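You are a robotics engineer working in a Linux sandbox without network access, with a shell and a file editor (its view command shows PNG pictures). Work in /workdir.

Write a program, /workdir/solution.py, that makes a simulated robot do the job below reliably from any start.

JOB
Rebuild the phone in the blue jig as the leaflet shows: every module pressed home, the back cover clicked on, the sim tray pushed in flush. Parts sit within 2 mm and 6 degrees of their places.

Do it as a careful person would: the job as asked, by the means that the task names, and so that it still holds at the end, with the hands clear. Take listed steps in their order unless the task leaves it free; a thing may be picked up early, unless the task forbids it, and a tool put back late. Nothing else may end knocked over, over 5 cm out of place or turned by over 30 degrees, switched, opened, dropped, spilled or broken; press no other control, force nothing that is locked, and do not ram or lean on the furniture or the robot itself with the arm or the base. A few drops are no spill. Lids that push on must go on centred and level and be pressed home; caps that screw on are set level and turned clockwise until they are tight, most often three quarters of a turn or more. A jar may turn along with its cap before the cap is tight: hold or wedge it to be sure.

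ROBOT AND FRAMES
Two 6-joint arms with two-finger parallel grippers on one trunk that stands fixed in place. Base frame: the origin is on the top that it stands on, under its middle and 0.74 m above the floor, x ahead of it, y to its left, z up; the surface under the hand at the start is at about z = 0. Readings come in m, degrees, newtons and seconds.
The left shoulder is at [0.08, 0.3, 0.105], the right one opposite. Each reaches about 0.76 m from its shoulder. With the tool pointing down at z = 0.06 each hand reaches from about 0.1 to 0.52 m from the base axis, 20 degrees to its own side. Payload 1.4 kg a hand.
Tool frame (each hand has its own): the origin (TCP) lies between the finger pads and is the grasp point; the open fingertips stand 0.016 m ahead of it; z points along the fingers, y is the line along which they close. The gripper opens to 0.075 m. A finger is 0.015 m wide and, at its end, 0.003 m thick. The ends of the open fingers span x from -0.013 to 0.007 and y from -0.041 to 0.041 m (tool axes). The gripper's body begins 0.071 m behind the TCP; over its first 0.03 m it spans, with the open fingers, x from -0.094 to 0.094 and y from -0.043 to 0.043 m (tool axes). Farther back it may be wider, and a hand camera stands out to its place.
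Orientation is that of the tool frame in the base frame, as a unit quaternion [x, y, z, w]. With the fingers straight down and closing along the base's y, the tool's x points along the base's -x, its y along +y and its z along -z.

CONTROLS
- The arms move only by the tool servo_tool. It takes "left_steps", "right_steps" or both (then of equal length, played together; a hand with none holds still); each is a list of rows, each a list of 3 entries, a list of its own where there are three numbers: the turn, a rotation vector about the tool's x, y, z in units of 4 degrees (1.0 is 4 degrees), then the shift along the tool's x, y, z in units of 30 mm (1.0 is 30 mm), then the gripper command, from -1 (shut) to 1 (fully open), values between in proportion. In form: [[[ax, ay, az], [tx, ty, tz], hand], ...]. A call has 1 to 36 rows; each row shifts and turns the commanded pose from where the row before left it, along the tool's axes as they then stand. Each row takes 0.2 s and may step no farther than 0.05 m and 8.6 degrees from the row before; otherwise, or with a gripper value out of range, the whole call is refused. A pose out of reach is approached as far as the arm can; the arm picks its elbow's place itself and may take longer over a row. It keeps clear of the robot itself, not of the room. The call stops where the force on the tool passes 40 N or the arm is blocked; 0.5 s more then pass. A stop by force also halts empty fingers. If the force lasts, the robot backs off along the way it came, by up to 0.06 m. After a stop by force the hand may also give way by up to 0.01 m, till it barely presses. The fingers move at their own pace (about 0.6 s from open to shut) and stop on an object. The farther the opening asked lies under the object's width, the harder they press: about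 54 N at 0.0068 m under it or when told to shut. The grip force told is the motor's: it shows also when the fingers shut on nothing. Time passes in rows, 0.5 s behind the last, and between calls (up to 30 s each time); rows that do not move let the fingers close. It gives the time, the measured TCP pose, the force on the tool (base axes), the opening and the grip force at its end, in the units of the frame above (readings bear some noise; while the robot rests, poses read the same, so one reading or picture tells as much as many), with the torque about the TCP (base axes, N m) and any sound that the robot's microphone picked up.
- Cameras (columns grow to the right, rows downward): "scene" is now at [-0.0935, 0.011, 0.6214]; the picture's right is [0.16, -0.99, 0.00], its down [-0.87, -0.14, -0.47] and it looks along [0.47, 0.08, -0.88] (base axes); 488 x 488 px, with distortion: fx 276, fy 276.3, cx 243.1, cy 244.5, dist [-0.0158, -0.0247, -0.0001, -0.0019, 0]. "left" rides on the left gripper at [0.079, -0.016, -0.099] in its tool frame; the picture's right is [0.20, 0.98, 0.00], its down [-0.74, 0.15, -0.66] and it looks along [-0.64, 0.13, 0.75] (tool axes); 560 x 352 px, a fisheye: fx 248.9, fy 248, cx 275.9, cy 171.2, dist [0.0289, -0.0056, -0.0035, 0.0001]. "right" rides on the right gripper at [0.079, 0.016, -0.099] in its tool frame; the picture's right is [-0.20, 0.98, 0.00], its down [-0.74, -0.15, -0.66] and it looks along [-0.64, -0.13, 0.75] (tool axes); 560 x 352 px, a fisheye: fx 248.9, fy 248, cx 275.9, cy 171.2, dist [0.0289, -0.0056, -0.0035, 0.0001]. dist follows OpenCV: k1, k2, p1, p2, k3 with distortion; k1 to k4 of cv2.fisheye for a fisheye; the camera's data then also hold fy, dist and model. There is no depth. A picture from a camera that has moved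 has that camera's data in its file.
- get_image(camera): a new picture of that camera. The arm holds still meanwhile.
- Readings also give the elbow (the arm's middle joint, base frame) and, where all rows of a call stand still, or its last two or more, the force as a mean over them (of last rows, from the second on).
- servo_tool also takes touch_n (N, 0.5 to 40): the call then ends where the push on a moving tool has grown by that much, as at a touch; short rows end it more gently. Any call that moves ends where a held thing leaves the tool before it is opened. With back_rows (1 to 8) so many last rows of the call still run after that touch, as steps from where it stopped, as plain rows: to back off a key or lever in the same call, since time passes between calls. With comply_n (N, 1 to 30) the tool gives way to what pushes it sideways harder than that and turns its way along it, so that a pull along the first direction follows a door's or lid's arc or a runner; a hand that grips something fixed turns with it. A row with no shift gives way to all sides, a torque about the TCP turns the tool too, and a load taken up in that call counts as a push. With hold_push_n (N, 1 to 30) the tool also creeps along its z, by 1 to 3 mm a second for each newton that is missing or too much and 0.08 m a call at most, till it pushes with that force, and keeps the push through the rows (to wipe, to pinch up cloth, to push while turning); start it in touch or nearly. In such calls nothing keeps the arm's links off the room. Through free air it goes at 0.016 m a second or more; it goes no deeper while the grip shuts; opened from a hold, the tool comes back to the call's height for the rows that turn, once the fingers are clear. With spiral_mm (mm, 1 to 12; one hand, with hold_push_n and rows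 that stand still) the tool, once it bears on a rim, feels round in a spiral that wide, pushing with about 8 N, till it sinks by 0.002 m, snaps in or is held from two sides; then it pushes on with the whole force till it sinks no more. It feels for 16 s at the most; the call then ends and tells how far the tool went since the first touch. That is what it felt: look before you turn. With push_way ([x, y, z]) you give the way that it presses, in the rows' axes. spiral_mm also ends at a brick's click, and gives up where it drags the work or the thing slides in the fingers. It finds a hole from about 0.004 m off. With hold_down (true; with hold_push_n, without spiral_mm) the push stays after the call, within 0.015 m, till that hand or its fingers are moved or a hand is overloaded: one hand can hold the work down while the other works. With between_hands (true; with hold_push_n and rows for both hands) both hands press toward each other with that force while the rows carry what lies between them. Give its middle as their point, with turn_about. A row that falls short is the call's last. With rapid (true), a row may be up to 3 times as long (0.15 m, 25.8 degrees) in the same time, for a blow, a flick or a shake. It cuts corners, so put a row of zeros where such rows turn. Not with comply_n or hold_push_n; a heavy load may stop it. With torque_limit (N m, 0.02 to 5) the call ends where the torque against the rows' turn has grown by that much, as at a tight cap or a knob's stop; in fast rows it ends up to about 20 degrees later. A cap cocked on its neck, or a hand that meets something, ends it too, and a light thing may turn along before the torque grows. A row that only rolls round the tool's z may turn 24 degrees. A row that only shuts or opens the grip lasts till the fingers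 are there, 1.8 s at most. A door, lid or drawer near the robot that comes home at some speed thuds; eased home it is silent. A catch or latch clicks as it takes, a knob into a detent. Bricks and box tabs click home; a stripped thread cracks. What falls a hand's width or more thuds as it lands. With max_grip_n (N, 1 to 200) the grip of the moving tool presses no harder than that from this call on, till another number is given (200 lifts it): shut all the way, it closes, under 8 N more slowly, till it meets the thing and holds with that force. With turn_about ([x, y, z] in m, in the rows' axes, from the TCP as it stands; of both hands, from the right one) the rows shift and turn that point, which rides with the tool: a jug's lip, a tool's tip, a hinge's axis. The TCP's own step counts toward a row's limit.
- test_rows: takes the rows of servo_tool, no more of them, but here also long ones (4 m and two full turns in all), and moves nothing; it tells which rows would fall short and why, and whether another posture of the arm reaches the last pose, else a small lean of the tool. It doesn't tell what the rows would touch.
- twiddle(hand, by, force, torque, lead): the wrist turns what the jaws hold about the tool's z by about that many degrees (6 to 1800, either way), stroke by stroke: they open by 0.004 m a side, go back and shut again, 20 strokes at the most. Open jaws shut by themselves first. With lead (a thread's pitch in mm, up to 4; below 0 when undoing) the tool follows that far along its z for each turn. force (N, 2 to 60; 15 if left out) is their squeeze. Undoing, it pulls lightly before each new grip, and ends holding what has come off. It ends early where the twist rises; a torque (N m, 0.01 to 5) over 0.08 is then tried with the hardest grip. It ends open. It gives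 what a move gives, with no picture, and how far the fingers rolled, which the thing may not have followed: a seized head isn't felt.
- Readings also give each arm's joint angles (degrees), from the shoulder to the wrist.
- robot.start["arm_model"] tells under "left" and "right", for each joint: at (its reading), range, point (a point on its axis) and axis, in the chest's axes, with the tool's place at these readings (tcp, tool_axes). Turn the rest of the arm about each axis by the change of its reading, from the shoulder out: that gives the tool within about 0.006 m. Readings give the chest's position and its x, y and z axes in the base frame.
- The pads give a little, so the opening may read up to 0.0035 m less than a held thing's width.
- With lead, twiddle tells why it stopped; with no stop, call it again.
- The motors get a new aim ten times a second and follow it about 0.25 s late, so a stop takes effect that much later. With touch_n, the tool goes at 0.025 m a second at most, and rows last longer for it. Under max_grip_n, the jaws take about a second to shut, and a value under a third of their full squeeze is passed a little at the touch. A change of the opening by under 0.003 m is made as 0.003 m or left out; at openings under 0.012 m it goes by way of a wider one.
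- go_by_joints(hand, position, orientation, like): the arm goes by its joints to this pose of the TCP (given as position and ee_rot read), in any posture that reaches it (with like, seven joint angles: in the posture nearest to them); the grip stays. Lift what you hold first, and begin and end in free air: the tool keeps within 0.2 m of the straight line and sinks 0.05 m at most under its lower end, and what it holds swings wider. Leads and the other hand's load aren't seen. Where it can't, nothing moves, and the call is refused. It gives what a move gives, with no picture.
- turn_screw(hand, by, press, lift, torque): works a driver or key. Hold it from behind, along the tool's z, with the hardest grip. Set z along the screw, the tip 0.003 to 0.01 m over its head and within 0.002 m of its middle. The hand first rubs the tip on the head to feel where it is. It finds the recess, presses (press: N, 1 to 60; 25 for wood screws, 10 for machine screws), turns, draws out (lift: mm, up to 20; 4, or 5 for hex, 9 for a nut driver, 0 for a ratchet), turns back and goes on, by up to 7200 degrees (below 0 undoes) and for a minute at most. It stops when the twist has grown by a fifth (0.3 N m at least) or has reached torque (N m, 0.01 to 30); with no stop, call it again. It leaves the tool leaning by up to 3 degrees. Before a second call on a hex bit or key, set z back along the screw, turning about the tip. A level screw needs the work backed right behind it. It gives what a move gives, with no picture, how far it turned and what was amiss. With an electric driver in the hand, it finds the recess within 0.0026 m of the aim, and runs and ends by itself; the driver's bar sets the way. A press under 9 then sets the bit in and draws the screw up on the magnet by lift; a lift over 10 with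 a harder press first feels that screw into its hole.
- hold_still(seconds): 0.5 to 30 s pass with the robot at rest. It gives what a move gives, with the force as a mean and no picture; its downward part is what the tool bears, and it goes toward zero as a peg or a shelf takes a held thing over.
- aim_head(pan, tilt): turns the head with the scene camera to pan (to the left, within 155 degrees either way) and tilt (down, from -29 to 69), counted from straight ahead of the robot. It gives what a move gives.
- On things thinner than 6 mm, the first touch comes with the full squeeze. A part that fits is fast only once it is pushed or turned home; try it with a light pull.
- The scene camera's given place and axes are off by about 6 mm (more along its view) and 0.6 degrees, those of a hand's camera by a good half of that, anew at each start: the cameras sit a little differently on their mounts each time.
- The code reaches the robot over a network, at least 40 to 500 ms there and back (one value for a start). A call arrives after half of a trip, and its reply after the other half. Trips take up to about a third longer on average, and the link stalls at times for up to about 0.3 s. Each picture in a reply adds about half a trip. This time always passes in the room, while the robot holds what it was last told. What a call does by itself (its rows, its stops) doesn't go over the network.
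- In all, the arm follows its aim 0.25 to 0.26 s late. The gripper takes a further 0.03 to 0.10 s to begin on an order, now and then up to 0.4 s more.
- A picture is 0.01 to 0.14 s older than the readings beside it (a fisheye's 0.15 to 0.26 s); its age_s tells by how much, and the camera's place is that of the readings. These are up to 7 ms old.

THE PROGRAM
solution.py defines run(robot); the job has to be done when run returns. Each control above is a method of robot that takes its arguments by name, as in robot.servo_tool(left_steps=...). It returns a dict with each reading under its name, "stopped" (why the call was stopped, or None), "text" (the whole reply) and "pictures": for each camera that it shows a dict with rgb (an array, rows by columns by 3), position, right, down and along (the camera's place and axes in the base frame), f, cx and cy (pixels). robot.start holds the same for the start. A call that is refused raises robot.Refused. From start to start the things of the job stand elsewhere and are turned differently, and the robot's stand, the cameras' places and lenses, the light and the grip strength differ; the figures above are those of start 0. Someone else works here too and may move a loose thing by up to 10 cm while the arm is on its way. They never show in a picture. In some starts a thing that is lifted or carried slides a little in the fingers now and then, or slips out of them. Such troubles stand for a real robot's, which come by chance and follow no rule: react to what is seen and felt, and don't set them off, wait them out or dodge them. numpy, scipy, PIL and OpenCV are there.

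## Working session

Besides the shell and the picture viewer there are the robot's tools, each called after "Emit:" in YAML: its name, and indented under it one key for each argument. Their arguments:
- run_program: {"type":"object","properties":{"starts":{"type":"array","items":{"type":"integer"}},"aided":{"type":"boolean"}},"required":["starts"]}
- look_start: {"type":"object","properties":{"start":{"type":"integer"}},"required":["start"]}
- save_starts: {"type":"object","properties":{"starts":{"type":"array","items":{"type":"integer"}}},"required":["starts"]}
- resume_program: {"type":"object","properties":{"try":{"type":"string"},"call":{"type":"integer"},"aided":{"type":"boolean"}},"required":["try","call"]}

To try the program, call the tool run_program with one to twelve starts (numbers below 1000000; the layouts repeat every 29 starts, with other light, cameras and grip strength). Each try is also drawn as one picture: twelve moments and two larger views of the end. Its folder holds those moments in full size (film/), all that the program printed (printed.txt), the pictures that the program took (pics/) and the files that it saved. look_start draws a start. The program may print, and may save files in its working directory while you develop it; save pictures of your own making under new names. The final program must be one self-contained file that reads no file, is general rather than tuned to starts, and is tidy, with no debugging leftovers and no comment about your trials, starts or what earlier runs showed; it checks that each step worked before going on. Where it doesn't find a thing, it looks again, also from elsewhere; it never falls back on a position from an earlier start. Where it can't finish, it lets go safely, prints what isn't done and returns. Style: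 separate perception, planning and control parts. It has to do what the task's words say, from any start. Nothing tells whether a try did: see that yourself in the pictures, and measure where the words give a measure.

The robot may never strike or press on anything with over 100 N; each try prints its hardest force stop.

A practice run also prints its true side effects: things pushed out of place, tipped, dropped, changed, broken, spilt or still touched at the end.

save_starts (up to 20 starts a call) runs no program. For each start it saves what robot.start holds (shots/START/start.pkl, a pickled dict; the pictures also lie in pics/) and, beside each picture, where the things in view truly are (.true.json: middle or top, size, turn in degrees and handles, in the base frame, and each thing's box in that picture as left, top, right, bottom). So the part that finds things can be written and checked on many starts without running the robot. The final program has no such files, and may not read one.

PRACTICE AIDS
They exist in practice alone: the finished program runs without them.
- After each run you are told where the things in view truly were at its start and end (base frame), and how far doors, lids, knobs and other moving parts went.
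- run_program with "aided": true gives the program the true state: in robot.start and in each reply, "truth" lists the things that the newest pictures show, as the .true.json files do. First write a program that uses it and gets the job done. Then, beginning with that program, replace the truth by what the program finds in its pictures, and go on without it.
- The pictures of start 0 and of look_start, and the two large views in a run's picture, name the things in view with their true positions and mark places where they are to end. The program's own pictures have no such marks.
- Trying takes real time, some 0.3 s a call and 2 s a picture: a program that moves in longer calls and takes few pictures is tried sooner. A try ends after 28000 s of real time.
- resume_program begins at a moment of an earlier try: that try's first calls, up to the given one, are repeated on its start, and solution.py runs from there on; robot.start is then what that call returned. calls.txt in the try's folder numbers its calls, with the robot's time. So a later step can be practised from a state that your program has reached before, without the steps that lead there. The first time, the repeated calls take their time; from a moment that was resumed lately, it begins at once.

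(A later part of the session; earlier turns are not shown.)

```bash
cd /workdir && cat src/f_scene.py
```

```text
# ----------------------------------------------------------------------------
# Perception: what lies where.
# ----------------------------------------------------------------------------

WORK_AREA = (40, 640, -450, 500)
CELL = 4
SEARCH_RADIUS = 130.0
STEEPNESS = 2.15

# How far a part may be off in a look: shift and turn in its own axes.
LYING = (1.5, 1.5, 0.02, 0.05, 0.05, 4)
LANDED = (1.5, 1.5, 0.5, 3, 3, 5)
ASTRAY = (3, 3, 1, 2, 2, 8)
TUMBLED = (3, 3, 1, 10, 10, 10)
SLIDING = (3, 0.3, 0.1, 0.3, 1, 1)
HELD = (2.5, 0.1, 0.5, 0.2, 3, 0.3)  # in the tip's axes


@dataclass
class Whereabouts:
    """A part's pose on its `holder`: a fixture, a hand, or, where it lies loose, itself.
    It is `astray` where it has come to lie by chance."""
    holder: str
    pose: np.ndarray
    astray: bool = False


@dataclass
class Sighting:
    """What a look showed: whether it found the fixture, and the part's pose on its holder if it found that."""
    fixture: bool
    part: np.ndarray = None


def square(centre, radius):
    return np.repeat(centre[:2], 2) + (-radius, radius, -radius, radius)


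def cell_values(chart, places):
    """What a chart of the work area's cells holds at some places."""
    cells = ((places[..., :2] - WORK_AREA[::2]) / CELL).round().astype(int).clip(0, np.subtract(chart.shape[::-1], 1))
    return chart[cells[..., 1], cells[..., 0]]


def best_first(entries):
    return sorted(entries, key=lambda entry: -entry[0])


def fingers_of(hand):
    """What a hand hides in the pictures of its own camera."""
    return Body(finger_solids(hand.opening, 0.3) + PALM, hand.mount, mask=True)


def least_turned(part, place, like):
    """Of the poses in which a part looks the same, the one most like another."""
    turn = yaw_of(inverse(place) @ like)
    return place @ flat_pose(0, 0, 0, turn - wrap(turn, part.symmetry))


def alike(part, place, other, shift, turn):
    """Whether two poses of a part differ by less than a shift and a turn."""
    apart = twist_of(inverse(other) @ least_turned(part, place, other))
    return np.linalg.norm(apart[:3]) < shift and np.linalg.norm(apart[3:]) < turn


def lie_of(part, place):
    """The way of lying that is nearest to a pose."""
    return min(part.lies, key=lambda lie: tilt_of(place @ inverse(lie)))


def come_to_rest(part, place, eye, relief):
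    """One camera cannot tell near from far: slide a pose along the line of sight
    until the part bears on what is under it. Where it can lie level there, it does."""
    lie, middle = lie_of(part, place), (place @ part.centre)[:3, 3]
    level = flat_pose(*middle, yaw_of(place @ inverse(lie))) @ at_height(lie @ part.centre, 0) @ inverse(part.centre)
    ray = (middle - eye) / (eye[2] - middle[2])
    for frame in (level, place):
        sink = 0.0
        for sinks in (np.arange(-20, 20.0), np.linspace(0, 1, 6)):
            points = carry(frame, part.skin) + (sink + sinks[:, None, None]) * ray
            gaps = points[..., 2] - relief(points.reshape(-1, 3)).reshape(len(sinks), -1)
            free = gaps.min(1) > 0
            touches = np.flatnonzero(free[:-1] & ~free[1:])
            if len(touches) == 0:
                return place
            touch = touches[abs(sinks[touches]).argmin()]
            sink += sinks[touch]
        bearing = carry(lie, part.skin[gaps[touch] < 0.5])[:, :2]
        steady = 0.25 * carry(lie, part.skin)[:, :2].max(0).clip(0, 8)
        if frame is place or len(bearing) and (bearing.min(0) < -steady).all() and (bearing.max(0) > steady).all():
            return pose(sink * ray) @ frame


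class Scene:
    GOOD_MATCH = 0.53

    def __init__(self, robot, estimate):
        self.robot, self.estimate = robot, estimate
        self.lens = Lens(robot.start["pictures"]["scene"])
        self.parts = {part: Whereabouts(part.rest, flat_pose(*part.post[:2], POST_TOP)) if part.rest else
                      Whereabouts(part.name, np.eye(4)) for part in LEAFLET_ORDER}
        self.head_turn = 0
        self.from_afar = {}
        self.charts = []

    def solids_of(self, fixture, without=None):
        return FIXTURES.get(fixture, []) + [solid for part, where in self.parts.items()
                                            if where.holder == fixture and part is not without
                                            for solid in moved(part.solids, where.pose)]

    def place_of(self, part):
        return self.estimate.place(self.parts[part].holder) @ self.parts[part].pose

    def standing(self, part):
        """Names of the fixtures and of the parts that lie by themselves, one part aside."""
        return [*FIXTURES, *(other.name for other, where in self.parts.items() if where.holder == other.name != part.name)]

    def surroundings(self, part):
        """Solids and place of everything that is known to be on the table, a part aside."""
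        return [(self.solids_of(name, part), self.estimate.place(name)) for name in self.standing(part)]

    def relief(self, part):
        """A function that tells how high a part's surroundings are under some points."""
        groups = self.surroundings(part)
        return lambda points: np.max([surface(solids, carry(inverse(place), points)[:, :2]) for solids, place in groups], 0)

    def note(self, part, place, holders=FIXTURES):
        """Record that a part lies astray at a place, on one of these fixtures or by itself."""
        for holder in holders:
            if (abs((inverse(self.estimate.place(holder)) @ place)[:2, 3]) < FIXTURES[holder][0].cage[-1, :2] + 10).all():
                break
        else:
            holder = part.name
            self.estimate.put(holder, place, 3.0)
            self.from_afar.pop(holder, None)
        self.parts[part] = Whereabouts(holder, inverse(self.estimate.place(holder)) @ place, True)

    def follow(self, part, seen, eye):
        """Take in a measured pose of a part on its holder. A part on its post is held to be
        exactly in place unless it is clearly not."""
        where = self.parts[part]
        if where.astray and where.holder in FIXTURES:
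            holder = self.estimate.place(where.holder)
            seen = inverse(holder) @ come_to_rest(part, holder @ seen, eye, self.relief(part))
        if where.astray or not alike(part, seen, where.pose, 1.2, 7):
            where.pose = least_turned(part, seen, where.pose)

    def follow_slide(self, part, seen, eye):
        """Take in a held part's measured pose if it has clearly slid. Only the shift across the line of sight shows."""
        where = self.parts[part]
        ray = (where.pose[:3, 3] - eye) * (1, 0, 1)
        log("drift", (seen - where.pose)[:3, 3], turn_of(seen @ inverse(where.pose)))
        seen = pose(ray * (ray @ (where.pose - seen)[:3, 3]) / (ray @ ray)) @ seen
        if not alike(part, seen, where.pose, 1.6, 8):
            log("ADOPT", (seen - where.pose)[:3, 3])
            where.pose = seen

    def overview(self, turn=0):
        """A picture from the scene camera, with the head turned so far from where it began."""
        if turn != self.head_turn:
            pan, tilt = self.robot.start["head pan, tilt"]
            self.robot.aim_head(pan=pan + turn, tilt=tilt)
            self.head_turn = turn
        return self.robot.get_image(camera="scene")["pictures"]["scene"]

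    def bare_table(self, picture):
        """Which cells of the work area show nothing but the table in a picture of the scene camera."""
        seen, inside, _ = top_view(self.lens, picture["rgb"].astype(np.float32), camera_pose(picture), WORK_AREA, 0, CELL)
        hue = np.log(soften(seen, 0.8) + 20)
        hue -= hue.mean(-1, keepdims=True)
        return inside & (np.linalg.norm(hue - np.median(hue[inside], 0), axis=-1) < 0.13)

    def find_from_afar(self, picture, solids, before=None):
        """Where a large thing stands in a picture of the scene camera, if it shows: near where it
        stood `before`, or anywhere. Unlike its likeness on the leaflet, it has bare table around it."""
        area = WORK_AREA if before is None else square(before[:3, 3], SEARCH_RADIUS)
        image, camera, bare = picture["rgb"].astype(np.float32), camera_pose(picture), self.bare_table(picture)
        height = np.median([solid.points[:, 2].mean() for solid in solids])
        around = np.pad(rounded(*np.ptp(solids[0].points, axis=0)[:2] + 36, 30, 8), ((0, 0), (0, 1)))
        found = []
        for x, y, yaw, score in propose_places(self.lens, image, camera, solids, area, min(height, 16), 3, 3):
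            if score > 0.3 and cell_values(bare, carry(flat_pose(x, y, 0, yaw), around)).mean() > 0.25:
                body = Body(solids, inverse(camera) @ flat_pose(x, y, 0, yaw), (8, 8, 0.5, 0.1, 0.1, 5))
                align_body(self.lens, image, [body], body, 5, 1)
                fit_bodies(self.lens, image, [body], 5)
                log("afar", round(score, 2), round(body.match, 2), (camera @ body.pose)[:2, 3].round())
                unturned = before is not None and abs(wrap(yaw - yaw_of(before))) < 60
                if body.match > (0.45 if unturned else 0.7):
                    found.append((score + body.match + 0.1 * unturned, camera @ body.pose))
        return max(found, key=lambda entry: entry[0])[1] if found else None

    def survey(self, picture, names):
        """Look for large things in a picture of the scene camera, and start anew with those
        that have moved since the last time. Returns the ones that do not show."""
        missing = []
        for name in names:
            before = self.from_afar.get(name)
            place = self.find_from_afar(picture, self.solids_of(name), before)
            if place is None:
                missing.append(name)
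                continue
            if before is None or (abs(twist_of(inverse(before) @ place)) > (4, 4, 9, 9, 9, 2)).any():
                self.estimate.put(name, place)
            self.from_afar[name] = place
        return missing

    def covered(self, holders, margin):
        """Which cells of the work area lie within a margin of these fixtures or loose parts."""
        cells = np.stack(np.meshgrid(np.arange(*WORK_AREA[:2], CELL), np.arange(*WORK_AREA[2:], CELL)), -1)
        places = [(self.estimate.place(name), self.solids_of(name)[0].cage[-1, :2]) for name in holders]
        return np.any([(abs((cells - place[:2, 3]) @ place[:2, :2]) < half + margin).all(-1) for place, half in places], 0)

    def chart(self, picture):
        """Note how far each cell is from the unknown things on the table; inside them it counts below zero."""
        known = self.bare_table(picture) | self.covered(filter(self.solids_of, self.from_afar), 15)
        outside, inside = (cv2.distanceTransform(mask.astype(np.uint8), cv2.DIST_L2, 5) for mask in (known, ~known))
        self.charts.append((outside - inside) * CELL)

    def skyline(self, places):
        """How high the unknown things that stood beyond the arms' feet at first may be, if they are as steep as the leaflet."""
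        return STEEPNESS * (12 - cell_values(self.charts[0], places)) * (places[..., 0] > 300)

    def ceiling(self, part, places):
        """How high anything but a part may be near some places."""
        unknown = np.where(cell_values(self.charts[-1], places) > 6, 0, np.maximum(self.skyline(places), 40))
        tops = [cell_values(self.covered([name], 10), places) * max(solid.cage[-1, 2] for solid in self.solids_of(name))
                for name in self.standing(part)]
        return np.max([unknown, *tops], 0)

    def clearance(self, part, places):
        """How far table places are from everything but a part."""
        free = (self.charts[-1] > 0) & ~self.covered(self.standing(part), 0)
        return cell_values(cv2.distanceTransform(np.pad(np.uint8(free), 1), cv2.DIST_L2, 5)[1:-1, 1:-1] * CELL, places)

    def calibrate(self, hand, image):
        """Find the open fingers in a picture of their own camera."""
        fingers = Body(finger_solids(hand.opening), hand.mount, (5, 5, 5, 0.3, 0.3, 0.3), (0, 0, -10))
        palm = Body(PALM, hand.mount, mask=True)
        for reach, scale in ((24, 2), (6, 1)):
            align_body(hand.lens, image, [fingers, palm], fingers, reach, scale)
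            palm.pose = fingers.pose
        fit_bodies(hand.lens, image, [fingers, palm], 8)
        if fingers.match > 0.75:
            hand.mount = fingers.pose
        return fingers.match > 0.75

    def _orient(self, hand, image, fixture, part, expected=True):
        """Fit a fixture to a hand's picture, and learn from that where the hand is. A part on it
        or in the hand is drawn where it is `expected`. Returns the fixture, the fingers and that part."""
        place, where = self.estimate.place(fixture), self.parts.get(part)
        apart = part is not None and fixture != part.name
        doubt = self.estimate.doubt(hand.side, hand.angles, fixture)
        shift, turn = max(2.0, 2 * doubt[:3].max()), max(1.0, 2 * doubt[3:].max())
        anchor = Body(self.solids_of(fixture, part if apart else None), inverse(hand.camera) @ place,
                      (shift,) * 3 + (turn,) * 3, (inverse(place) @ hand.tip)[:3, 3])
        bodies = [anchor, fingers_of(hand)]
        if apart and expected and where.holder == hand.side:
            bodies.append(Body(part.solids, hand.mount @ where.pose))
        for reach, scale in ((60, 3), (16, 2), (6, 1))[0 if shift > 9 else 1 if shift > 3 else 2:]:
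            align_body(hand.lens, image, bodies, anchor, reach, scale)
        if apart and expected and where.holder == fixture:
            bodies.append(Body(part.solids, anchor.pose @ where.pose))
        fit_bodies(hand.lens, image, bodies, 5)
        if anchor.match > self.GOOD_MATCH:
            seen = inverse(anchor.pose) @ hand.mount
            axes = np.kron(np.eye(2), seen[:3, :3])
            noise = 9 * axes.T @ anchor.covariance @ axes + 0.04 ** 2 * np.eye(6)
            self.estimate.observe(hand.side, hand.angles, fixture, seen, noise)
        anchor.freedom = None
        self.last = image, bodies  # dev
        return bodies

    def look(self, hand, fixture, part=None, freedom=None):
        """Take a picture with a hand's camera, learn from it where the hand is relative to
        a fixture, and measure a part that is on that fixture or in the hand."""
        image = hand.picture()
        bodies = self._orient(hand, image, fixture, part)
        sighting = Sighting(bodies[0].match > self.GOOD_MATCH)
        if len(bodies) > 2:
            where, subject = self.parts[part], bodies[2]
            holder = hand.mount if where.holder == hand.side else bodies[0].pose
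            subject.pose, subject.freedom = holder @ where.pose, freedom
            if measure(hand.lens, image, bodies, subject):
                sighting.part = inverse(holder) @ subject.pose
        elif sighting.fixture and part is not None:
            sighting.part = self.parts[part].pose
        return sighting

    def sticks_out(self, hand, part):
        """Whether a picture from above shows the tray sticking out of its slot, by a millimetre or more."""
        image = hand.picture()
        bodies = self._orient(hand, image, "jig", part, False)
        places = [flat_pose(*part.seat) @ pose((-out, 0, 0)) for out in np.arange(1.5, 24)]
        trays = [Body(part.solids, bodies[0].pose @ place) for place in places]
        evidence = [weigh_evidence(hand.lens, image, bodies + [tray], tray) for tray in trays]
        log("protrusion", np.round(evidence, 2))
        out = max(evidence) > 0.28
        self.parts[part] = Whereabouts("jig", places[np.argmax(evidence)] if out else flat_pose(*part.seat))
        return out

    def known_bodies(self, hand, image, part):
        """Everything but a part, with the things that are well in view fitted to a hand's picture."""
        fitted = {}
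        for name in self.standing(part):
            outline = carry(self.estimate.place(name), self.solids_of(name, part)[0].cage)
            if hand.lens.shows(carry(inverse(hand.camera), outline)) > 0.25:
                anchor = self._orient(hand, image, name, part, False)[0]
                if anchor.match > self.GOOD_MATCH:
                    fitted[name] = anchor
        return [fitted.get(name) or Body(self.solids_of(name, part), inverse(hand.camera) @ self.estimate.place(name))
                for name in self.standing(part)] + [fingers_of(hand)]


class View:
    """A picture of a hand's camera in which a lost part is looked for."""

    def __init__(self, scene, hand, part):
        self.part, self.lens, self.image = part, hand.lens, hand.picture()
        self.known = scene.known_bodies(hand, self.image, part)
        self.camera, self.relief = hand.camera, scene.relief(part)
        self.backdrop = Backdrop(self.lens, self.image, self.known)

    def _guesses(self, area):
        """Poses that the part may have in an area, by its colours and by its outline."""
        part, camera, backdrop = self.part, self.camera, self.backdrop
        by_colour = [guess for spot in backdrop.spots(camera, part, area, 4) for guess in backdrop.guesses(camera, part, spot)]
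        yield from (place for _, place in best_first(by_colour)[:8])
        cell = np.clip(part.size.max() / 30, 0.8, 2.5)
        for lie, ground in product(part.lies[:2], (3, DECK)):
            solids = moved(part.solids, lie)
            for x, y, yaw, _ in propose_places(self.lens, backdrop.strange, camera, solids, area, ground + part.size[2], cell, 3):
                place = come_to_rest(part, flat_pose(x, y, ground, yaw) @ lie, camera[:3, 3], self.relief)
                if abs((place @ inverse(lie))[2, 3] - ground) < 16:
                    yield place

    def rate(self, guess):
        """A score for the part's being near a pose, and the pose that fits best."""
        subject = Body(self.part.solids, inverse(self.camera) @ guess, TUMBLED)
        bodies = self.known + [subject]
        if measure(self.lens, self.image, bodies, subject):
            place = come_to_rest(self.part, self.camera @ subject.pose, self.camera[:3, 3], self.relief)
            if 0 < (place @ self.part.centre)[2, 3] < TRAVEL_HEIGHT:
                marks, spill = weigh_markings(self.lens, self.image, bodies), min(self.backdrop.spill(bodies), 1)
                self.notes = subject.match, subject.evidence, marks, spill, subject.pixels  # dev
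                return subject.match + subject.evidence + 0.6 * marks - 0.5 * spill, place
        self.notes = None  # dev
        return 0.0, guess

    def candidates(self, centre, radius):
        """Scores and poses of the different things that look like the part around a place, best first."""
        found = []
        for score, place in best_first(map(self.rate, self._guesses(square(centre, radius)))):
            if score > 0.55 and not any(alike(self.part, place, other, 3, 20) for _, other in found):
                found.append((score, place))
        return found


def verdicts(views, guesses):
    """Mean scores of some poses of a part over several views, each with the best view's own fit, best first."""
    ratings = [[view.rate(guess) for view in views] for guess in guesses]
    return best_first((np.mean([score for score, _ in row]), best_first(row)[0][1]) for row in ratings)
```

```bash
cd /workdir && cat src/g_plan.py src/h_control.py
```

```text
# ----------------------------------------------------------------------------
# Planning: which hand takes a part, and how.
# ----------------------------------------------------------------------------

class Trouble(Exception):
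    """A step did not work."""


TRAVEL_HEIGHT = 52.0
SEARCH_HEIGHT = 80.0
LEAST_ROOM = 3.0
LEAST_OVERLAP = 1.4
LETTING_GO = 4.0
GREATEST_FALL = 22.0
PROUD = 1.2  # how high a part that snaps in rests until it is pressed
PARKING = {"left": hand_pose((245, 330, 145), 0, 15), "right": hand_pose((245, -330, 145), 0, 15)}


@dataclass(eq=False)
class Grasp:
    """A hand, which of a part's grips it uses, its tip's pose in the part's frame, the part's width
    between the fingers, how much higher they could hold it, and their opening as they come down."""
    side: str
    kind: int
    pose: np.ndarray
    width: float
    spare: float
    cost: float
    opening: float = WIDEST

    def likeness(self, other):
        """What it costs to try this after another one has failed."""
        return 4 * (self.kind == other.kind) + 6 * (np.linalg.norm(turn_of(inverse(self.pose) @ other.pose)) < 8)


def leaning_pose(point, yaw, pitch):
    """Tip pose whose lower corner is at the point's height."""
    return raised(hand_pose(point, yaw, pitch), 0.4 * TIP_LENGTH * abs(np.sin(np.radians(pitch))))


def on_its_corner(tip, point):
    """A tip pose, moved so that the fingertips' lowest spot is at a point."""
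    corner = 0.4 * TIP_LENGTH * np.sign(tip[2, 0].round(1)) * tip[:3, 0]
    return pose(point + corner - tip[:3, 3]) @ tip


def overhang(tip, points):
    """How far below the fingertips the lowest of some points hangs, which are given in the tip's axes."""
    return -(points @ tip[2, :3]).min()


def headroom(relief, tip, narrowest, widest):
    """How far a tip pose must be raised for the fingers to clear the relief at these openings."""
    points = []
    for height in (0, 1, 2, 4, 7, 11, 16, 22, 30):
        along = np.arange(TIP_LENGTH / 2, -TIP_LENGTH / 2 - 0.9 * height - 0.1, -0.75)
        across = np.arange(narrowest / 2 + 0.3, widest / 2 + 3.5 + 0.19 * height, 0.5)
        points.append(np.stack(np.meshgrid(along, np.r_[across, -across], -height), -1).reshape(-1, 3))
    points = carry(tip, np.vstack(points))
    return float((relief(points) - points[:, 2]).max())


def strain(scene, side, tips):
    """Cost of working at each set of tip poses, for the arm and for the gripper's nearness to tall things.
    It is infinite where a pose is out of reach, at its own height or at that of travel."""
    tips = np.array([[[tip, at_height(tip, max(TRAVEL_HEIGHT, tip[2, 3]))] for tip in row] for row in tips])
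    angles = scene.estimate.angles(side, tips)
    room = scene.estimate.chains[side].room(angles).min((1, 2))
    stretch = np.nan_to_num(np.clip(85 - angles[..., 2], 0, None)).max((1, 2))
    body = (GRIPPER_BODY @ np.swapaxes(tips[:, :, 0, :3, :3], -1, -2)) + tips[:, :, :1, :3, 3]
    crowding = (scene.skyline(body) - body[..., 2]).clip(0, 100).max((1, 2))
    return np.where(room < LEAST_ROOM, np.inf, 0.15 * stretch + np.clip(8 - room, 0, None) + 0.3 * crowding)


def grasps(scene, part, places):
    """The ways to hold a part at all of these places, best first."""
    ways = []
    for rank, grip in enumerate(part.grips):
        flank = carry(flat_pose(*grip.point, grip.yaws[0]), (0, grip.width / 2 - 0.4, 0))
        spare = part.height(flank) - grip.point[2] - LEAST_OVERLAP
        ways += [(rank, leaning_pose(grip.point, yaw, pitch), grip.width, spare, 10 * rank + 0.8 * abs(pitch - grip.pitches[0]))
                 for yaw in grip.yaws for pitch in grip.pitches]
    found = []
    for side in PARKING:
        costs = strain(scene, side, [[place @ way[1] for place in places] for way in ways])
        found += [Grasp(side, *way[:4], way[4] + cost) for way, cost in zip(ways, costs) if cost < np.inf]
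    return sorted(found, key=lambda grasp: grasp.cost)


def with_room(grasp, place, relief):
    """A grasp raised and narrowed until the fingers clear what is around the part; None if they cannot."""
    tip, options = place @ grasp.pose, []
    for gap, handicap in ((8 + 0.1 * grasp.width, 0), (LETTING_GO, 0.5)):
        opening = min(grasp.width + gap, WIDEST)
        lift = max(headroom(relief, tip, grasp.width, opening), 0)
        options.append((lift + handicap, lift, opening))
    _, lift, opening = min(options)
    if lift > grasp.spare:
        return None
    upward = tip[2, :3] * (1, 0, 1)
    return replace(grasp, pose=grasp.pose @ pose(lift * upward / (upward @ upward)), spare=grasp.spare - lift, opening=opening)


def viewpoints(scene, centre, height):
    """Hands and tip poses from which to search around a place, the easiest and most different first."""
    found = []
    for yaw in range(-180, 180, 45):
        tips = [flat_pose(*centre[:2], 0, yaw) @ hand_pose((ahead, 0, height), 0, pitch)
                for ahead, pitch in ((20, -10), (20, 0), (-10, 0), (-50, 0), (-110, 0))]
        clear = [(points[:, 2] > scene.skyline(points)).all() for points in (carry(tip, hand_outline(WIDEST)) for tip in tips)]
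        options = [(cost + 4 * rank if clear[rank] else np.inf, side, rank) for side in PARKING
                   for rank, cost in enumerate(strain(scene, side, [[tip] for tip in tips]))]
        cost, side, rank = min(options)
        if cost < np.inf:
            found.append((cost + 10 * (yaw % 90 > 0), side, tips[rank]))
    return [entry[1:] for entry in sorted(found, key=lambda entry: entry[0])]


def stopovers(scene, part, here, seat):
    """Free places on the table to set a part down and take it anew, best first."""
    outline = np.array([(x, y, 0) for x in np.linspace(-0.5, 0.5, 5) for y in np.linspace(-0.5, 0.5, 9)]) * part.size
    shifts = sorted(np.mgrid[-300:301:15, -300:301:15].reshape(2, -1).T, key=np.linalg.norm)
    found = []
    for turn in (45, -45, 75, -75, 110, -110, 0):
        places = [flat_pose(*(here[:2, 3] + shift), 0, yaw_of(here) + turn) for shift in shifts]
        room = scene.clearance(part, np.array([carry(place, outline) for place in places])).min(1)
        for place in [place for place, free in zip(places, room) if free > 20][:60:6]:
            legs = [grasps(scene, part, ends) for ends in ((here, place), (place, seat))]
            if all(legs):
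                found.append((legs[0][0].cost + legs[1][0].cost + 0.05 * np.linalg.norm(place[:2, 3] - here[:2, 3]), place))
    return [place for _, place in sorted(found, key=lambda entry: entry[0])]


def body_clears(scene, part, tips):
    """For each tip pose, whether the gripper's body stays over the table and over all that stands on it."""
    points = np.array([carry(tip, GRIPPER_BODY) for tip in tips])
    return (points[..., 2] > scene.ceiling(part, points) + 4).all(-1)


def rough_grasps(scene, part, place):
    """The ways to hold a part however it lies: by two sides of its main block, in the middle or near an end."""
    low, high = part.solids[0].cage[[0, -1]]
    size, slopes, ways = high - low, abs(place[2, :3]), []
    for axis in [axis for axis in (0, 1) if slopes[axis] < 0.72 and size[axis] < WIDEST - 8] or [2]:
        along, upright = sorted({0, 1, 2} - {axis}, key=lambda other: slopes[other])
        end = max(size[along] / 2 - 6, 0) * (axis < 2)
        for shift, across, pitch in product({-end, 0, end}, (place[:3, axis], -place[:3, axis]), range(-40, 41, 10)):
            yaw, roll = np.degrees([np.arctan2(-across[0], across[1]), np.arcsin(across[2])])
            middle = flat_pose(*carry(place, (low + high) / 2 + shift * np.eye(3)[along]), yaw) @ pose(turn=(roll, 0, 0))
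            ways.append((len(part.grips) + axis, middle @ on_its_corner(hand_pose((0, 0, 0), 0, pitch), np.array([0, 0, -5])),
                         size[axis], 5 + size[upright] / 2 - LEAST_OVERLAP,
                         0.1 * abs(pitch) + 0.15 * max(pitch, 0) + 0.3 * abs(roll) + 2 * (shift != 0)))
    tips = [way[1] for way in ways]
    clear, relief, found = body_clears(scene, part, tips), scene.relief(part), []
    for side in PARKING:
        for (kind, tip, width, spare, cost), extra, free in zip(ways, strain(scene, side, [[tip] for tip in tips]), clear):
            if free and extra < np.inf:
                found.append(with_room(Grasp(side, kind, inverse(place) @ tip, width, spare, cost + extra), place, relief))
    return list(filter(None, found))


def leanings(part, grasp):
    """Costs and tip poses over the origin that turn a held part toward face up, as low as the table allows; best first."""
    load, hand, found = carry(inverse(grasp.pose), part.skin), hand_outline(grasp.opening), []
    for pitch, roll in product(range(-80, 81, 5), (0, 35, -35)):
        tip = pose(turn=(roll, 0, 0)) @ hand_pose((0, 0, 0), 0, pitch)
        height = max(overhang(tip, load), overhang(tip, GRIPPER_BODY) + 7, overhang(tip, hand) + 2)
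        fall = height - overhang(tip, load)
        if fall < GREATEST_FALL:
            found.append((np.hypot(tilt_of(tip @ inverse(grasp.pose)), 15) + 0.3 * fall, raised(tip, height)))
    return sorted(found, key=lambda entry: entry[0])


def turnovers(scene, part, tried, near):
    """Grasps of a part that lies awkwardly, each with a tip pose to let it go at a free place; best first."""
    spots = np.mgrid[180:WORK_AREA[1]:20, WORK_AREA[2]:WORK_AREA[3]:20].reshape(2, -1).T
    room = scene.clearance(part, spots) - part.size.max() / 2
    penalties = 0.03 * np.linalg.norm(spots - near[:2], axis=1) + 0.4 * (45 - room).clip(0)
    stands = [(penalties[index], flat_pose(*spots[index], 0, yaw))
              for index in penalties.argsort()[:60:3] if room[index] > 10 for yaw in range(-180, 180, 30)]
    plans = [(cost + grasp.cost + sum(map(grasp.likeness, tried)), grasp, tip)
             for grasp in rough_grasps(scene, part, scene.place_of(part)) for cost, tip in leanings(part, grasp)[:5:2]]
    for _, grasp, tip in sorted(plans, key=lambda plan: plan[0]) if stands else ():
        tips = [stand @ tip for _, stand in stands]
        costs = strain(scene, grasp.side, [[tip] for tip in tips]) + [penalty for penalty, _ in stands]
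        costs[~body_clears(scene, part, tips)] = np.inf
        yield from ((grasp, tips[index]) for index in costs.argsort()[:6:5] if costs[index] < np.inf)


def release_height(part, grasp, tip, relief):
    """How far over its seat to let a part go, so that neither it nor the opening fingers knock on the phone."""
    touching = max(DECK - part.seat[2], PROUD * part.snaps)
    return max(headroom(relief, tip, grasp.width, grasp.width + LETTING_GO) + 2.3, touching + 2 + part.size.max() / 70)


def pressing_pose(tip, point, solids):
    """A tip pose, moved so that the shut fingers bear on the solids over a point."""
    return on_its_corner(tip, np.r_[point[:2], surface(solids, np.array([point[:2]], float))])


def pushing_poses(seat):
    """Tip poses at which the back of the shut fingers, held upright, has pushed the tray home."""
    end = carry(seat, (-SIM_TRAY.size[0] / 2, 0, -3.5))
    return [hand_pose(end, yaw_of(seat) + yaw, pitch) @ pose((TIP_LENGTH / 2, 0, 0))
            for pitch in (46, 50) for yaw in (0, 15, -15, 30, -30)]


def overlooking_poses(seat):
    """Tip poses from which the camera looks down on the tray's outer end."""
    end = carry(seat, (-SIM_TRAY.size[0] / 2, 0, 0))
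    return [hand_pose((*end[:2], TRAVEL_HEIGHT), yaw_of(seat) + yaw, pitch)
            for pitch in (0, 15) for yaw in (0, 25, -25, 50, -50)]


# ----------------------------------------------------------------------------
# Control: one hand, moved in true coordinates.
# ----------------------------------------------------------------------------

class Hand:
    """The soft joints trail their command by a `slack`, which is tracked and allowed for.
    The first joint, which bears no weight, also trails its motor by some backlash."""

    ROWS_PER_CALL = 36
    BLOCKED = 4.0
    BACKLASH = 0.13
    USUAL_SLACK = np.array([0.24, 0.3, 0.15, 0.1, 0.07, 0.08])
    STIFFNESS = np.array([24.4, 24.4, 24.4, 12.0, 12.0, 12.0])
    MOST_SLACK = np.array([0.7, 1.0, 1.0, 0.8, 0.5, 0.5])

    def __init__(self, robot, side, estimate):
        self.robot, self.side, self.estimate = robot, side, estimate
        self.chain = estimate.chains[side]
        self.sounds = []
        self._read(robot.start, robot.start[f"{side}_joint angles"][0])
        self.slack = np.zeros(6)
        picture = robot.start["pictures"][side]
        self.lens = Lens(picture)
        self.mount = inverse(camera_pose(picture)) @ self.chain.forward(self.angles) @ TIP_IN_TOOL
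        self.asked_opening = self.opening

    def _read(self, reply, swing):
        tool = np.eye(4)
        tool[:3, :3] = Rotation.from_quat(reply[f"{self.side}_ee_rot"]).as_matrix()
        tool[:3, 3] = np.multiply(reply[f"{self.side}_position"], 1000)
        self.angles = self.chain.solve(tool, np.array(reply[f"{self.side}_joint angles"])[self.chain.used])
        self.angles[0] += np.clip(swing - self.angles[0], -self.BACKLASH, self.BACKLASH)
        self.opening, self.squeeze = reply[f"{self.side}_opening"] * 1000, reply[f"{self.side}_grip_force"]
        self.sounds += [sound for sound in ("snap", "pop") if sound in (reply.get("heard") or "")]

    @property
    def tip(self):
        return self.estimate.tip(self.side, self.angles)

    @property
    def camera(self):
        return self.tip @ inverse(self.mount)

    def picture(self):
        return self.robot.get_image(camera=self.side)["pictures"][self.side]["rgb"].astype(np.float32)

    def _rows(self, commands):
        grip = float(np.clip(2 * self.asked_opening / WIDEST - 1, -1, 1))
        tools = self.chain.forward(np.array([self.angles + self.slack, *commands]))
        return {f"{self.side}_steps": [[(turn_of(step) / 4).tolist(), (step[:3, 3] / 30).tolist(), grip]
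                                       for step in np.linalg.inv(tools[:-1]) @ tools[1:]]}

    def _play(self, commands, **options):
        """Run through joint commands, one to a row. Returns why it stopped early, if it did."""
        for first in range(0, len(commands), self.ROWS_PER_CALL):
            batch = commands[first:first + self.ROWS_PER_CALL]
            swing = self.angles[0]
            for command in batch:
                swing = np.clip(swing, command[0] - 3 * self.BACKLASH, command[0] + 3 * self.BACKLASH)
            reply = self.robot.servo_tool(**self._rows(batch), **options)
            self._read(reply, swing)
            if reply["stopped"] or "out of reach" in reply["text"]:
                self.slack = np.zeros(6)
                return reply["stopped"] or "out of reach"
            self.slack = batch[-1] - self.angles
        return None

    def _path(self, tips, pace, turning=7):
        """Joint angles that take the wrist along straight lines, as far as the joints' limits allow."""
        ends, limits = self.estimate.angles(self.side, tips), (self.chain.limits + (1.5, -1.5)).T
        if self.chain.room(ends).min() < -10:
            raise Trouble(f"the {self.side} hand cannot reach so far")
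        path = [self.angles]
        for end in ends.clip(*limits):
            samples = self.chain.forward(np.linspace(path[-1], end, 9))
            steps = np.linalg.inv(samples[:-1]) @ samples[1:]
            length, turn = (8 * np.linalg.norm(part, axis=1).max() for part in (steps[:, :3, 3], turn_of(steps)))
            seeds = np.linspace(path[-1], end, int(max(length / pace, turn / turning)) + 2)
            line = self.chain.forward(seeds)
            guide = np.c_[(line @ self.chain.roll_centre)[:, :2, 3], line[:, 2, 3]]
            line[:, :3, 3] += np.linspace(guide[0], guide[-1], len(line)) - guide
            angles = self.chain.solve(line, seeds)
            path += list(np.where(np.isnan(angles), seeds, angles).clip(*limits)[1:])

    def _lead(self, path):
        """Commands for a path: each joint is led by the slack that its direction takes."""
        slack, commands = self.slack.clip(-self.MOST_SLACK, self.MOST_SLACK), []
        for before, angles in zip(path, path[1:]):
            change = angles - before
            slack = slack + (np.sign(change) * self.USUAL_SLACK - slack) * np.minimum(abs(change) / 0.08, 1)
            commands.append(angles + slack)
        return commands

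    def can_reach(self, *tips):
        """Ask the robot whether the arm gets through these poses without meeting itself."""
        path = self._path(tips, 400, 40)[1:]
        return "fall short" not in self.robot.test_rows(**self._rows(path))["text"]

    def move(self, *tips, opening=None, pace=30.0, free=True):
        """Move through true tip poses. A move through `free` air also corrects the tracked slack."""
        if opening is not None:
            self.asked_opening = opening
        step = twist_of(inverse(self.tip) @ tips[-1])
        self.estimate.stir(self.side, np.linalg.norm(step[:3]) + 2 * np.linalg.norm(step[3:]))
        path = self._path(tips, pace)
        commands = self._lead(path)
        stopped = self._play(commands + commands[-1:])
        if stopped:
            raise Trouble(f"the {self.side} hand did not get through: {stopped}")
        if free:
            self.slack += 0.3 * (commands[-1] - path[-1] - self.slack)
            self.slack = self.slack.clip(-self.MOST_SLACK, self.MOST_SLACK)

    def miss(self, goal):
        """How far the tip is off a goal: sideways, and in height."""
        offset = self.tip[:3, 3] - goal[:3, 3]
        return np.linalg.norm(offset[:2]), abs(offset[2])

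    def settle(self, goal, tolerance, tries=8):
        """Move to a goal and correct by the readings until it is met (sideways, and in height)."""
        for moves in range(tries):
            if np.less(self.miss(goal), tolerance).all():
                break
            log("MISS", moves, np.round(self.miss(goal), 1)) if moves and max(self.miss(goal)) > 2.2 else None
            if moves >= 2 and max(self.miss(goal)) > self.BLOCKED:
                raise Trouble(f"something is in the {self.side} hand's way")
            self.move(goal, pace=6)

    def grip(self, opening, force=None, ease=0.0):
        """Move the fingers alone. The arm gives up a share `ease` of its slack, so as not to creep or press on."""
        self.asked_opening = opening
        self.estimate.stir(self.side, 5)
        command = self.angles + (1 - ease) * self.slack
        self._play([command] * (4 if force else 1), **({"max_grip_n": force} if force else {}))

    def close_on(self, width, force):
        """Shut the fingers. Returns whether they hold something of this width, which the pads narrow a little."""
        for ease in (0.7, 0, 0):
            self.grip(0, force, ease)
            if self.squeeze > force / 3:
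                break
        return abs(self.opening - width + 0.7) < 1.5

    def push(self, forces, until=None):
        """Push on what the tip touches with one force after another, then ease off.
        With `until`, stop as soon as that sound is heard, and return whether it was the last one."""
        base, heard = self.angles + self.slack, len(self.sounds)
        tips = self.chain.forward(self.angles + 0.01 * np.eye(7, 6)) @ TIP_IN_TOOL
        commands = base + forces @ (tips[:6, :3, 3] - tips[6, :3, 3]).T / 0.01 / self.STIFFNESS
        for batch in commands[:, None] if until else [commands]:
            ramps = zip([self.angles + self.slack, *batch], batch)
            stopped = self._play([row for before, after in ramps for row in ((before + after) / 2, after, after)])
            if stopped or until in self.sounds[heard:]:
                break
        if not stopped:
            self._play(list(np.linspace(self.angles + self.slack, base, 5)[1:]) + [base])
        return self.sounds[heard:][-1:] == [until]
```

```bash
cd /workdir && cat dev/f.sh dev/harness.py && dev/f.sh 035_start48 "RESULT|TROUBLE|DROP|NOTE|TURN|STOPPED|== @" 200 220
```

```text
#!/bin/bash
# f.sh RUN FROM_PATTERN [lines] [width] : compact log view
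sed -n "/$2/,\$p" /workdir/runs/$1/log.txt | sed -e 's/array//g' -e 's/servo //' -e 's/rows /r/' -e 's/ wall .*//' -e 's/^   //' -e 's/  */ /g' -e 's/ t=[0-9.]*//' | grep -vE "picture [0-9]|^drift|r2 F=.{0,24}op=[0-9.]* gf=[0-9.]* $|first_reach|every row" | cut -c1-${4:-150} | head -${3:-40}


import pickle, time, os
np.set_printoptions(suppress=True, linewidth=220, precision=2)
LOG = open('log.txt', 'w')
def log(*a): print(*a, file=LOG, flush=True)
JOB = []
RESUME = open('/workdir/dev/resume.txt').read().split() if os.path.exists('/workdir/dev/resume.txt') else []
class Spy:
    def __init__(s, robot):
        s.r = robot; s.start = robot.start; s.Refused = robot.Refused; s.n = 0; s.pics = 0; s.rec = []; s.truth = robot.start.get('truth'); s.looks = {}; s.states = {}; s.saved = None
        if RESUME:
            d = pickle.load(open('/workdir/runs/%s/states.pkl' % RESUME[0], 'rb')); s.n = int(RESUME[1]); s.start = d['start']; s.saved = d['states'][s.n]; s.pics = s.saved['pics']
    def __getattr__(s, name):
        def call(**k):
            t = time.time(); r = getattr(s.r, name)(**k); s.n += 1
            if r.get('truth'): s.truth = r['truth']
            s.rec.append((name, k, {a: b for a, b in r.items()}))
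            if name == 'get_image': s.pics += 1; log('   #%d picture %d %s' % (s.n, s.pics, k['camera'])); return r
            if name == 'test_rows': log('   #%d test' % s.n, r['text'][:150].replace('\n', ' ')); return r
            h = 'left' if 'left_steps' in k or k.get('hand') == 'left' else 'right'
            extra = [l[:110] for l in r['text'].split('\n') if not l.startswith(('clock', 'left_', 'right_', 'chest', 'head', 'left joints', 'right joints'))]
            log('   #%d %s %s rows %d %s t=%.1f F=%s op=%.1f gf=%s' % (s.n, name[:5], h, len(k.get(h + '_steps', [])), {a: b for a, b in k.items() if not a.endswith('_steps')} or '', r['clock'], r[h + '_force'], r[h + '_opening'] * 1000, r[h + '_grip_force']), 'NOTE %s' % extra if extra else '')
            return r
        return call
    def save(s):
        pickle.dump(dict(start=s.start, rec=s.rec, looks=s.looks, first_pic=s.saved['pics'] if s.saved else 0), open('rec.pkl', 'wb'))
        pickle.dump(dict(start=s.start, states=s.states), open('states.pkl', 'wb'))
def snap(scene, hand, name, focus=None, k=3):
    image, bodies = scene.last
    w = window_of(hand.lens, [focus or bodies[0]], 25 if focus else 8)
    if min(p.stop - p.start for p in w) < 8: return
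    s = Comparison(hand.lens, image, bodies, w)
    im = np.hstack([((a.clip(0, 255) / 255) ** 0.7 * 255)[::-1, ::-1, ::-1] for a in (s.seen, s.model)]).astype(np.uint8)
    cv2.imwrite(name + '.png', cv2.resize(im, None, fx=k, fy=k, interpolation=cv2.INTER_CUBIC))
def true_of(robot, name):
    for t in robot.truth or []:
        if name in t['name'] and 'centre' in t: return np.array(t['centre']) * 1000, (t['yaw'] + 270) % 360 - 180, t['tilt'], np.array(t['foot_top_z']) * 1000
real_run = run
def run(robot):
    robot = Spy(robot)
    try: main(robot)
    finally:
        if JOB: robot.states[robot.n] = state_of(JOB[0], robot); log('== @%d end' % robot.n)
        robot.save()
def state_of(job, robot):
    return pickle.loads(pickle.dumps(dict(pics=robot.pics, state=job.estimate.state, cov=job.estimate.covariance, busy=job.busy, grasp=job.grasp and vars(job.grasp), taken_from=job.taken_from, afar=job.scene.from_afar, charts=job.scene.charts, head=job.scene.head_turn,
        hands={k: {a: b for a, b in vars(h).items() if a not in ('robot', 'estimate', 'chain', 'lens')} for k, h in job.hands.items()},
        parts={p.name: vars(w) for p, w in job.scene.parts.items()})))
def restore(job, robot):
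    d = robot.saved
    if not d: return False
    n = len(d['state']); job.estimate.state[:n] = d['state']; job.estimate.covariance[:n, :n] = d['cov']; job.busy = (d['busy'] or [None])[0] if isinstance(d['busy'], list) else d['busy']
    if d.get('grasp'): job.grasp = Grasp(**d['grasp'])
    job.taken_from = d.get('taken_from'); job.scene.from_afar = d.get('afar', {}); job.scene.head_turn = d.get('head', 0); job.scene.charts = d.get('charts') or [d['room']]
    for k, h in d['hands'].items(): vars(job.hands[k]).update(h)
    job.scene.parts.update({p: Whereabouts(**d['parts'][p.name]) for p in LEAFLET_ORDER if p.name in d['parts']})
    return True
def instrument(job, robot, snaps=True):
    JOB.append(job); S = job.scene; E = job.estimate; old = S.look
    def look(hand, fixture, part=None, freedom=None, **k):
        t = time.time(); before = hand.tip; r = old(hand, fixture, part, freedom, **k)
        a = S.last[1][0]; b = S.last[1][2] if len(S.last[1]) > 2 else None
        msg = 'L%d %s m%.2f s%.1f jump %s tip %s' % (robot.pics, fixture[:3], a.match, getattr(E, 'surprise', -1), (hand.tip - before)[:3, 3].round(1), (inverse(E.place(fixture)) @ hand.tip)[:3, 3].round(1))
        if b is not None and b.covariance is not None:
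            ref = flat_pose(*part.seat) if fixture == 'jig' else flat_pose(*part.post[:2], POST_TOP) if part.post else np.eye(4)
            msg += ' | m%.2f e%.2f px%d rel %s' % (b.match, b.evidence, b.pixels, twist_of(inverse(a.pose @ ref) @ b.pose).round(1))
        tr = true_of(robot, part.name) if part is not None and robot.truth else None
        if tr: msg += ' TRUE %s %.0f tilt %s' % (tr[0], tr[1], tr[2])
        log(msg)
        robot.looks[robot.pics] = dict(side=hand.side, fixture=fixture, part=part and part.name, call=robot.n, anchor=a.pose, subject=None if b is None else b.pose, mount=hand.mount, opening=hand.opening, parts={p.name: dict(vars(w)) for p, w in S.parts.items()}, truth=robot.truth, angles=hand.angles, tip=hand.tip, place=E.place(fixture))
        if snaps and (b is not None or part is not None): snap(S, hand, 'L%03d' % robot.pics, b or a, 3 if b else 2)
        return r
    S.look = look
    note = S.note
    def noted(part, place, *a):
        note(part, place, *a); log('NOTE', part.name, S.parts[part].holder, (place @ part.centre)[:3, 3].round(), round(yaw_of(place)), 'tilt', round(tilt_of(place)), 'TRUE', true_of(robot, part.name))
    S.note = noted
    for name in [n for n in vars(Job) if not n.startswith('_') and n not in ('seat', 'travel', 'align', 'take_turn', 'look', 'reachable', 'watch_load', 'watch_part', 'mend', 'build_in', 'visits', 'shift', 'stance') and callable(vars(Job)[n])]:
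        def wrapped(*a, _f=getattr(job, name), _n=name, **k):
            robot.states[robot.n] = state_of(job, robot)
            log('== @%d' % robot.n, _n, *[getattr(x, 'name', None) or (x.side + ' yaw %.0f pitch %.0f' % (yaw_of(x.pose @ pose(turn=(0, 180, 0))), -np.degrees(np.arcsin(x.pose[2, 0]))) + ' cost %.1f' % x.cost if isinstance(x, Grasp) else '') for x in a], 'wall %.0f' % (time.time() - T0)); return _f(*a, **k)
        setattr(job, name, wrapped)
T0 = time.time()
```

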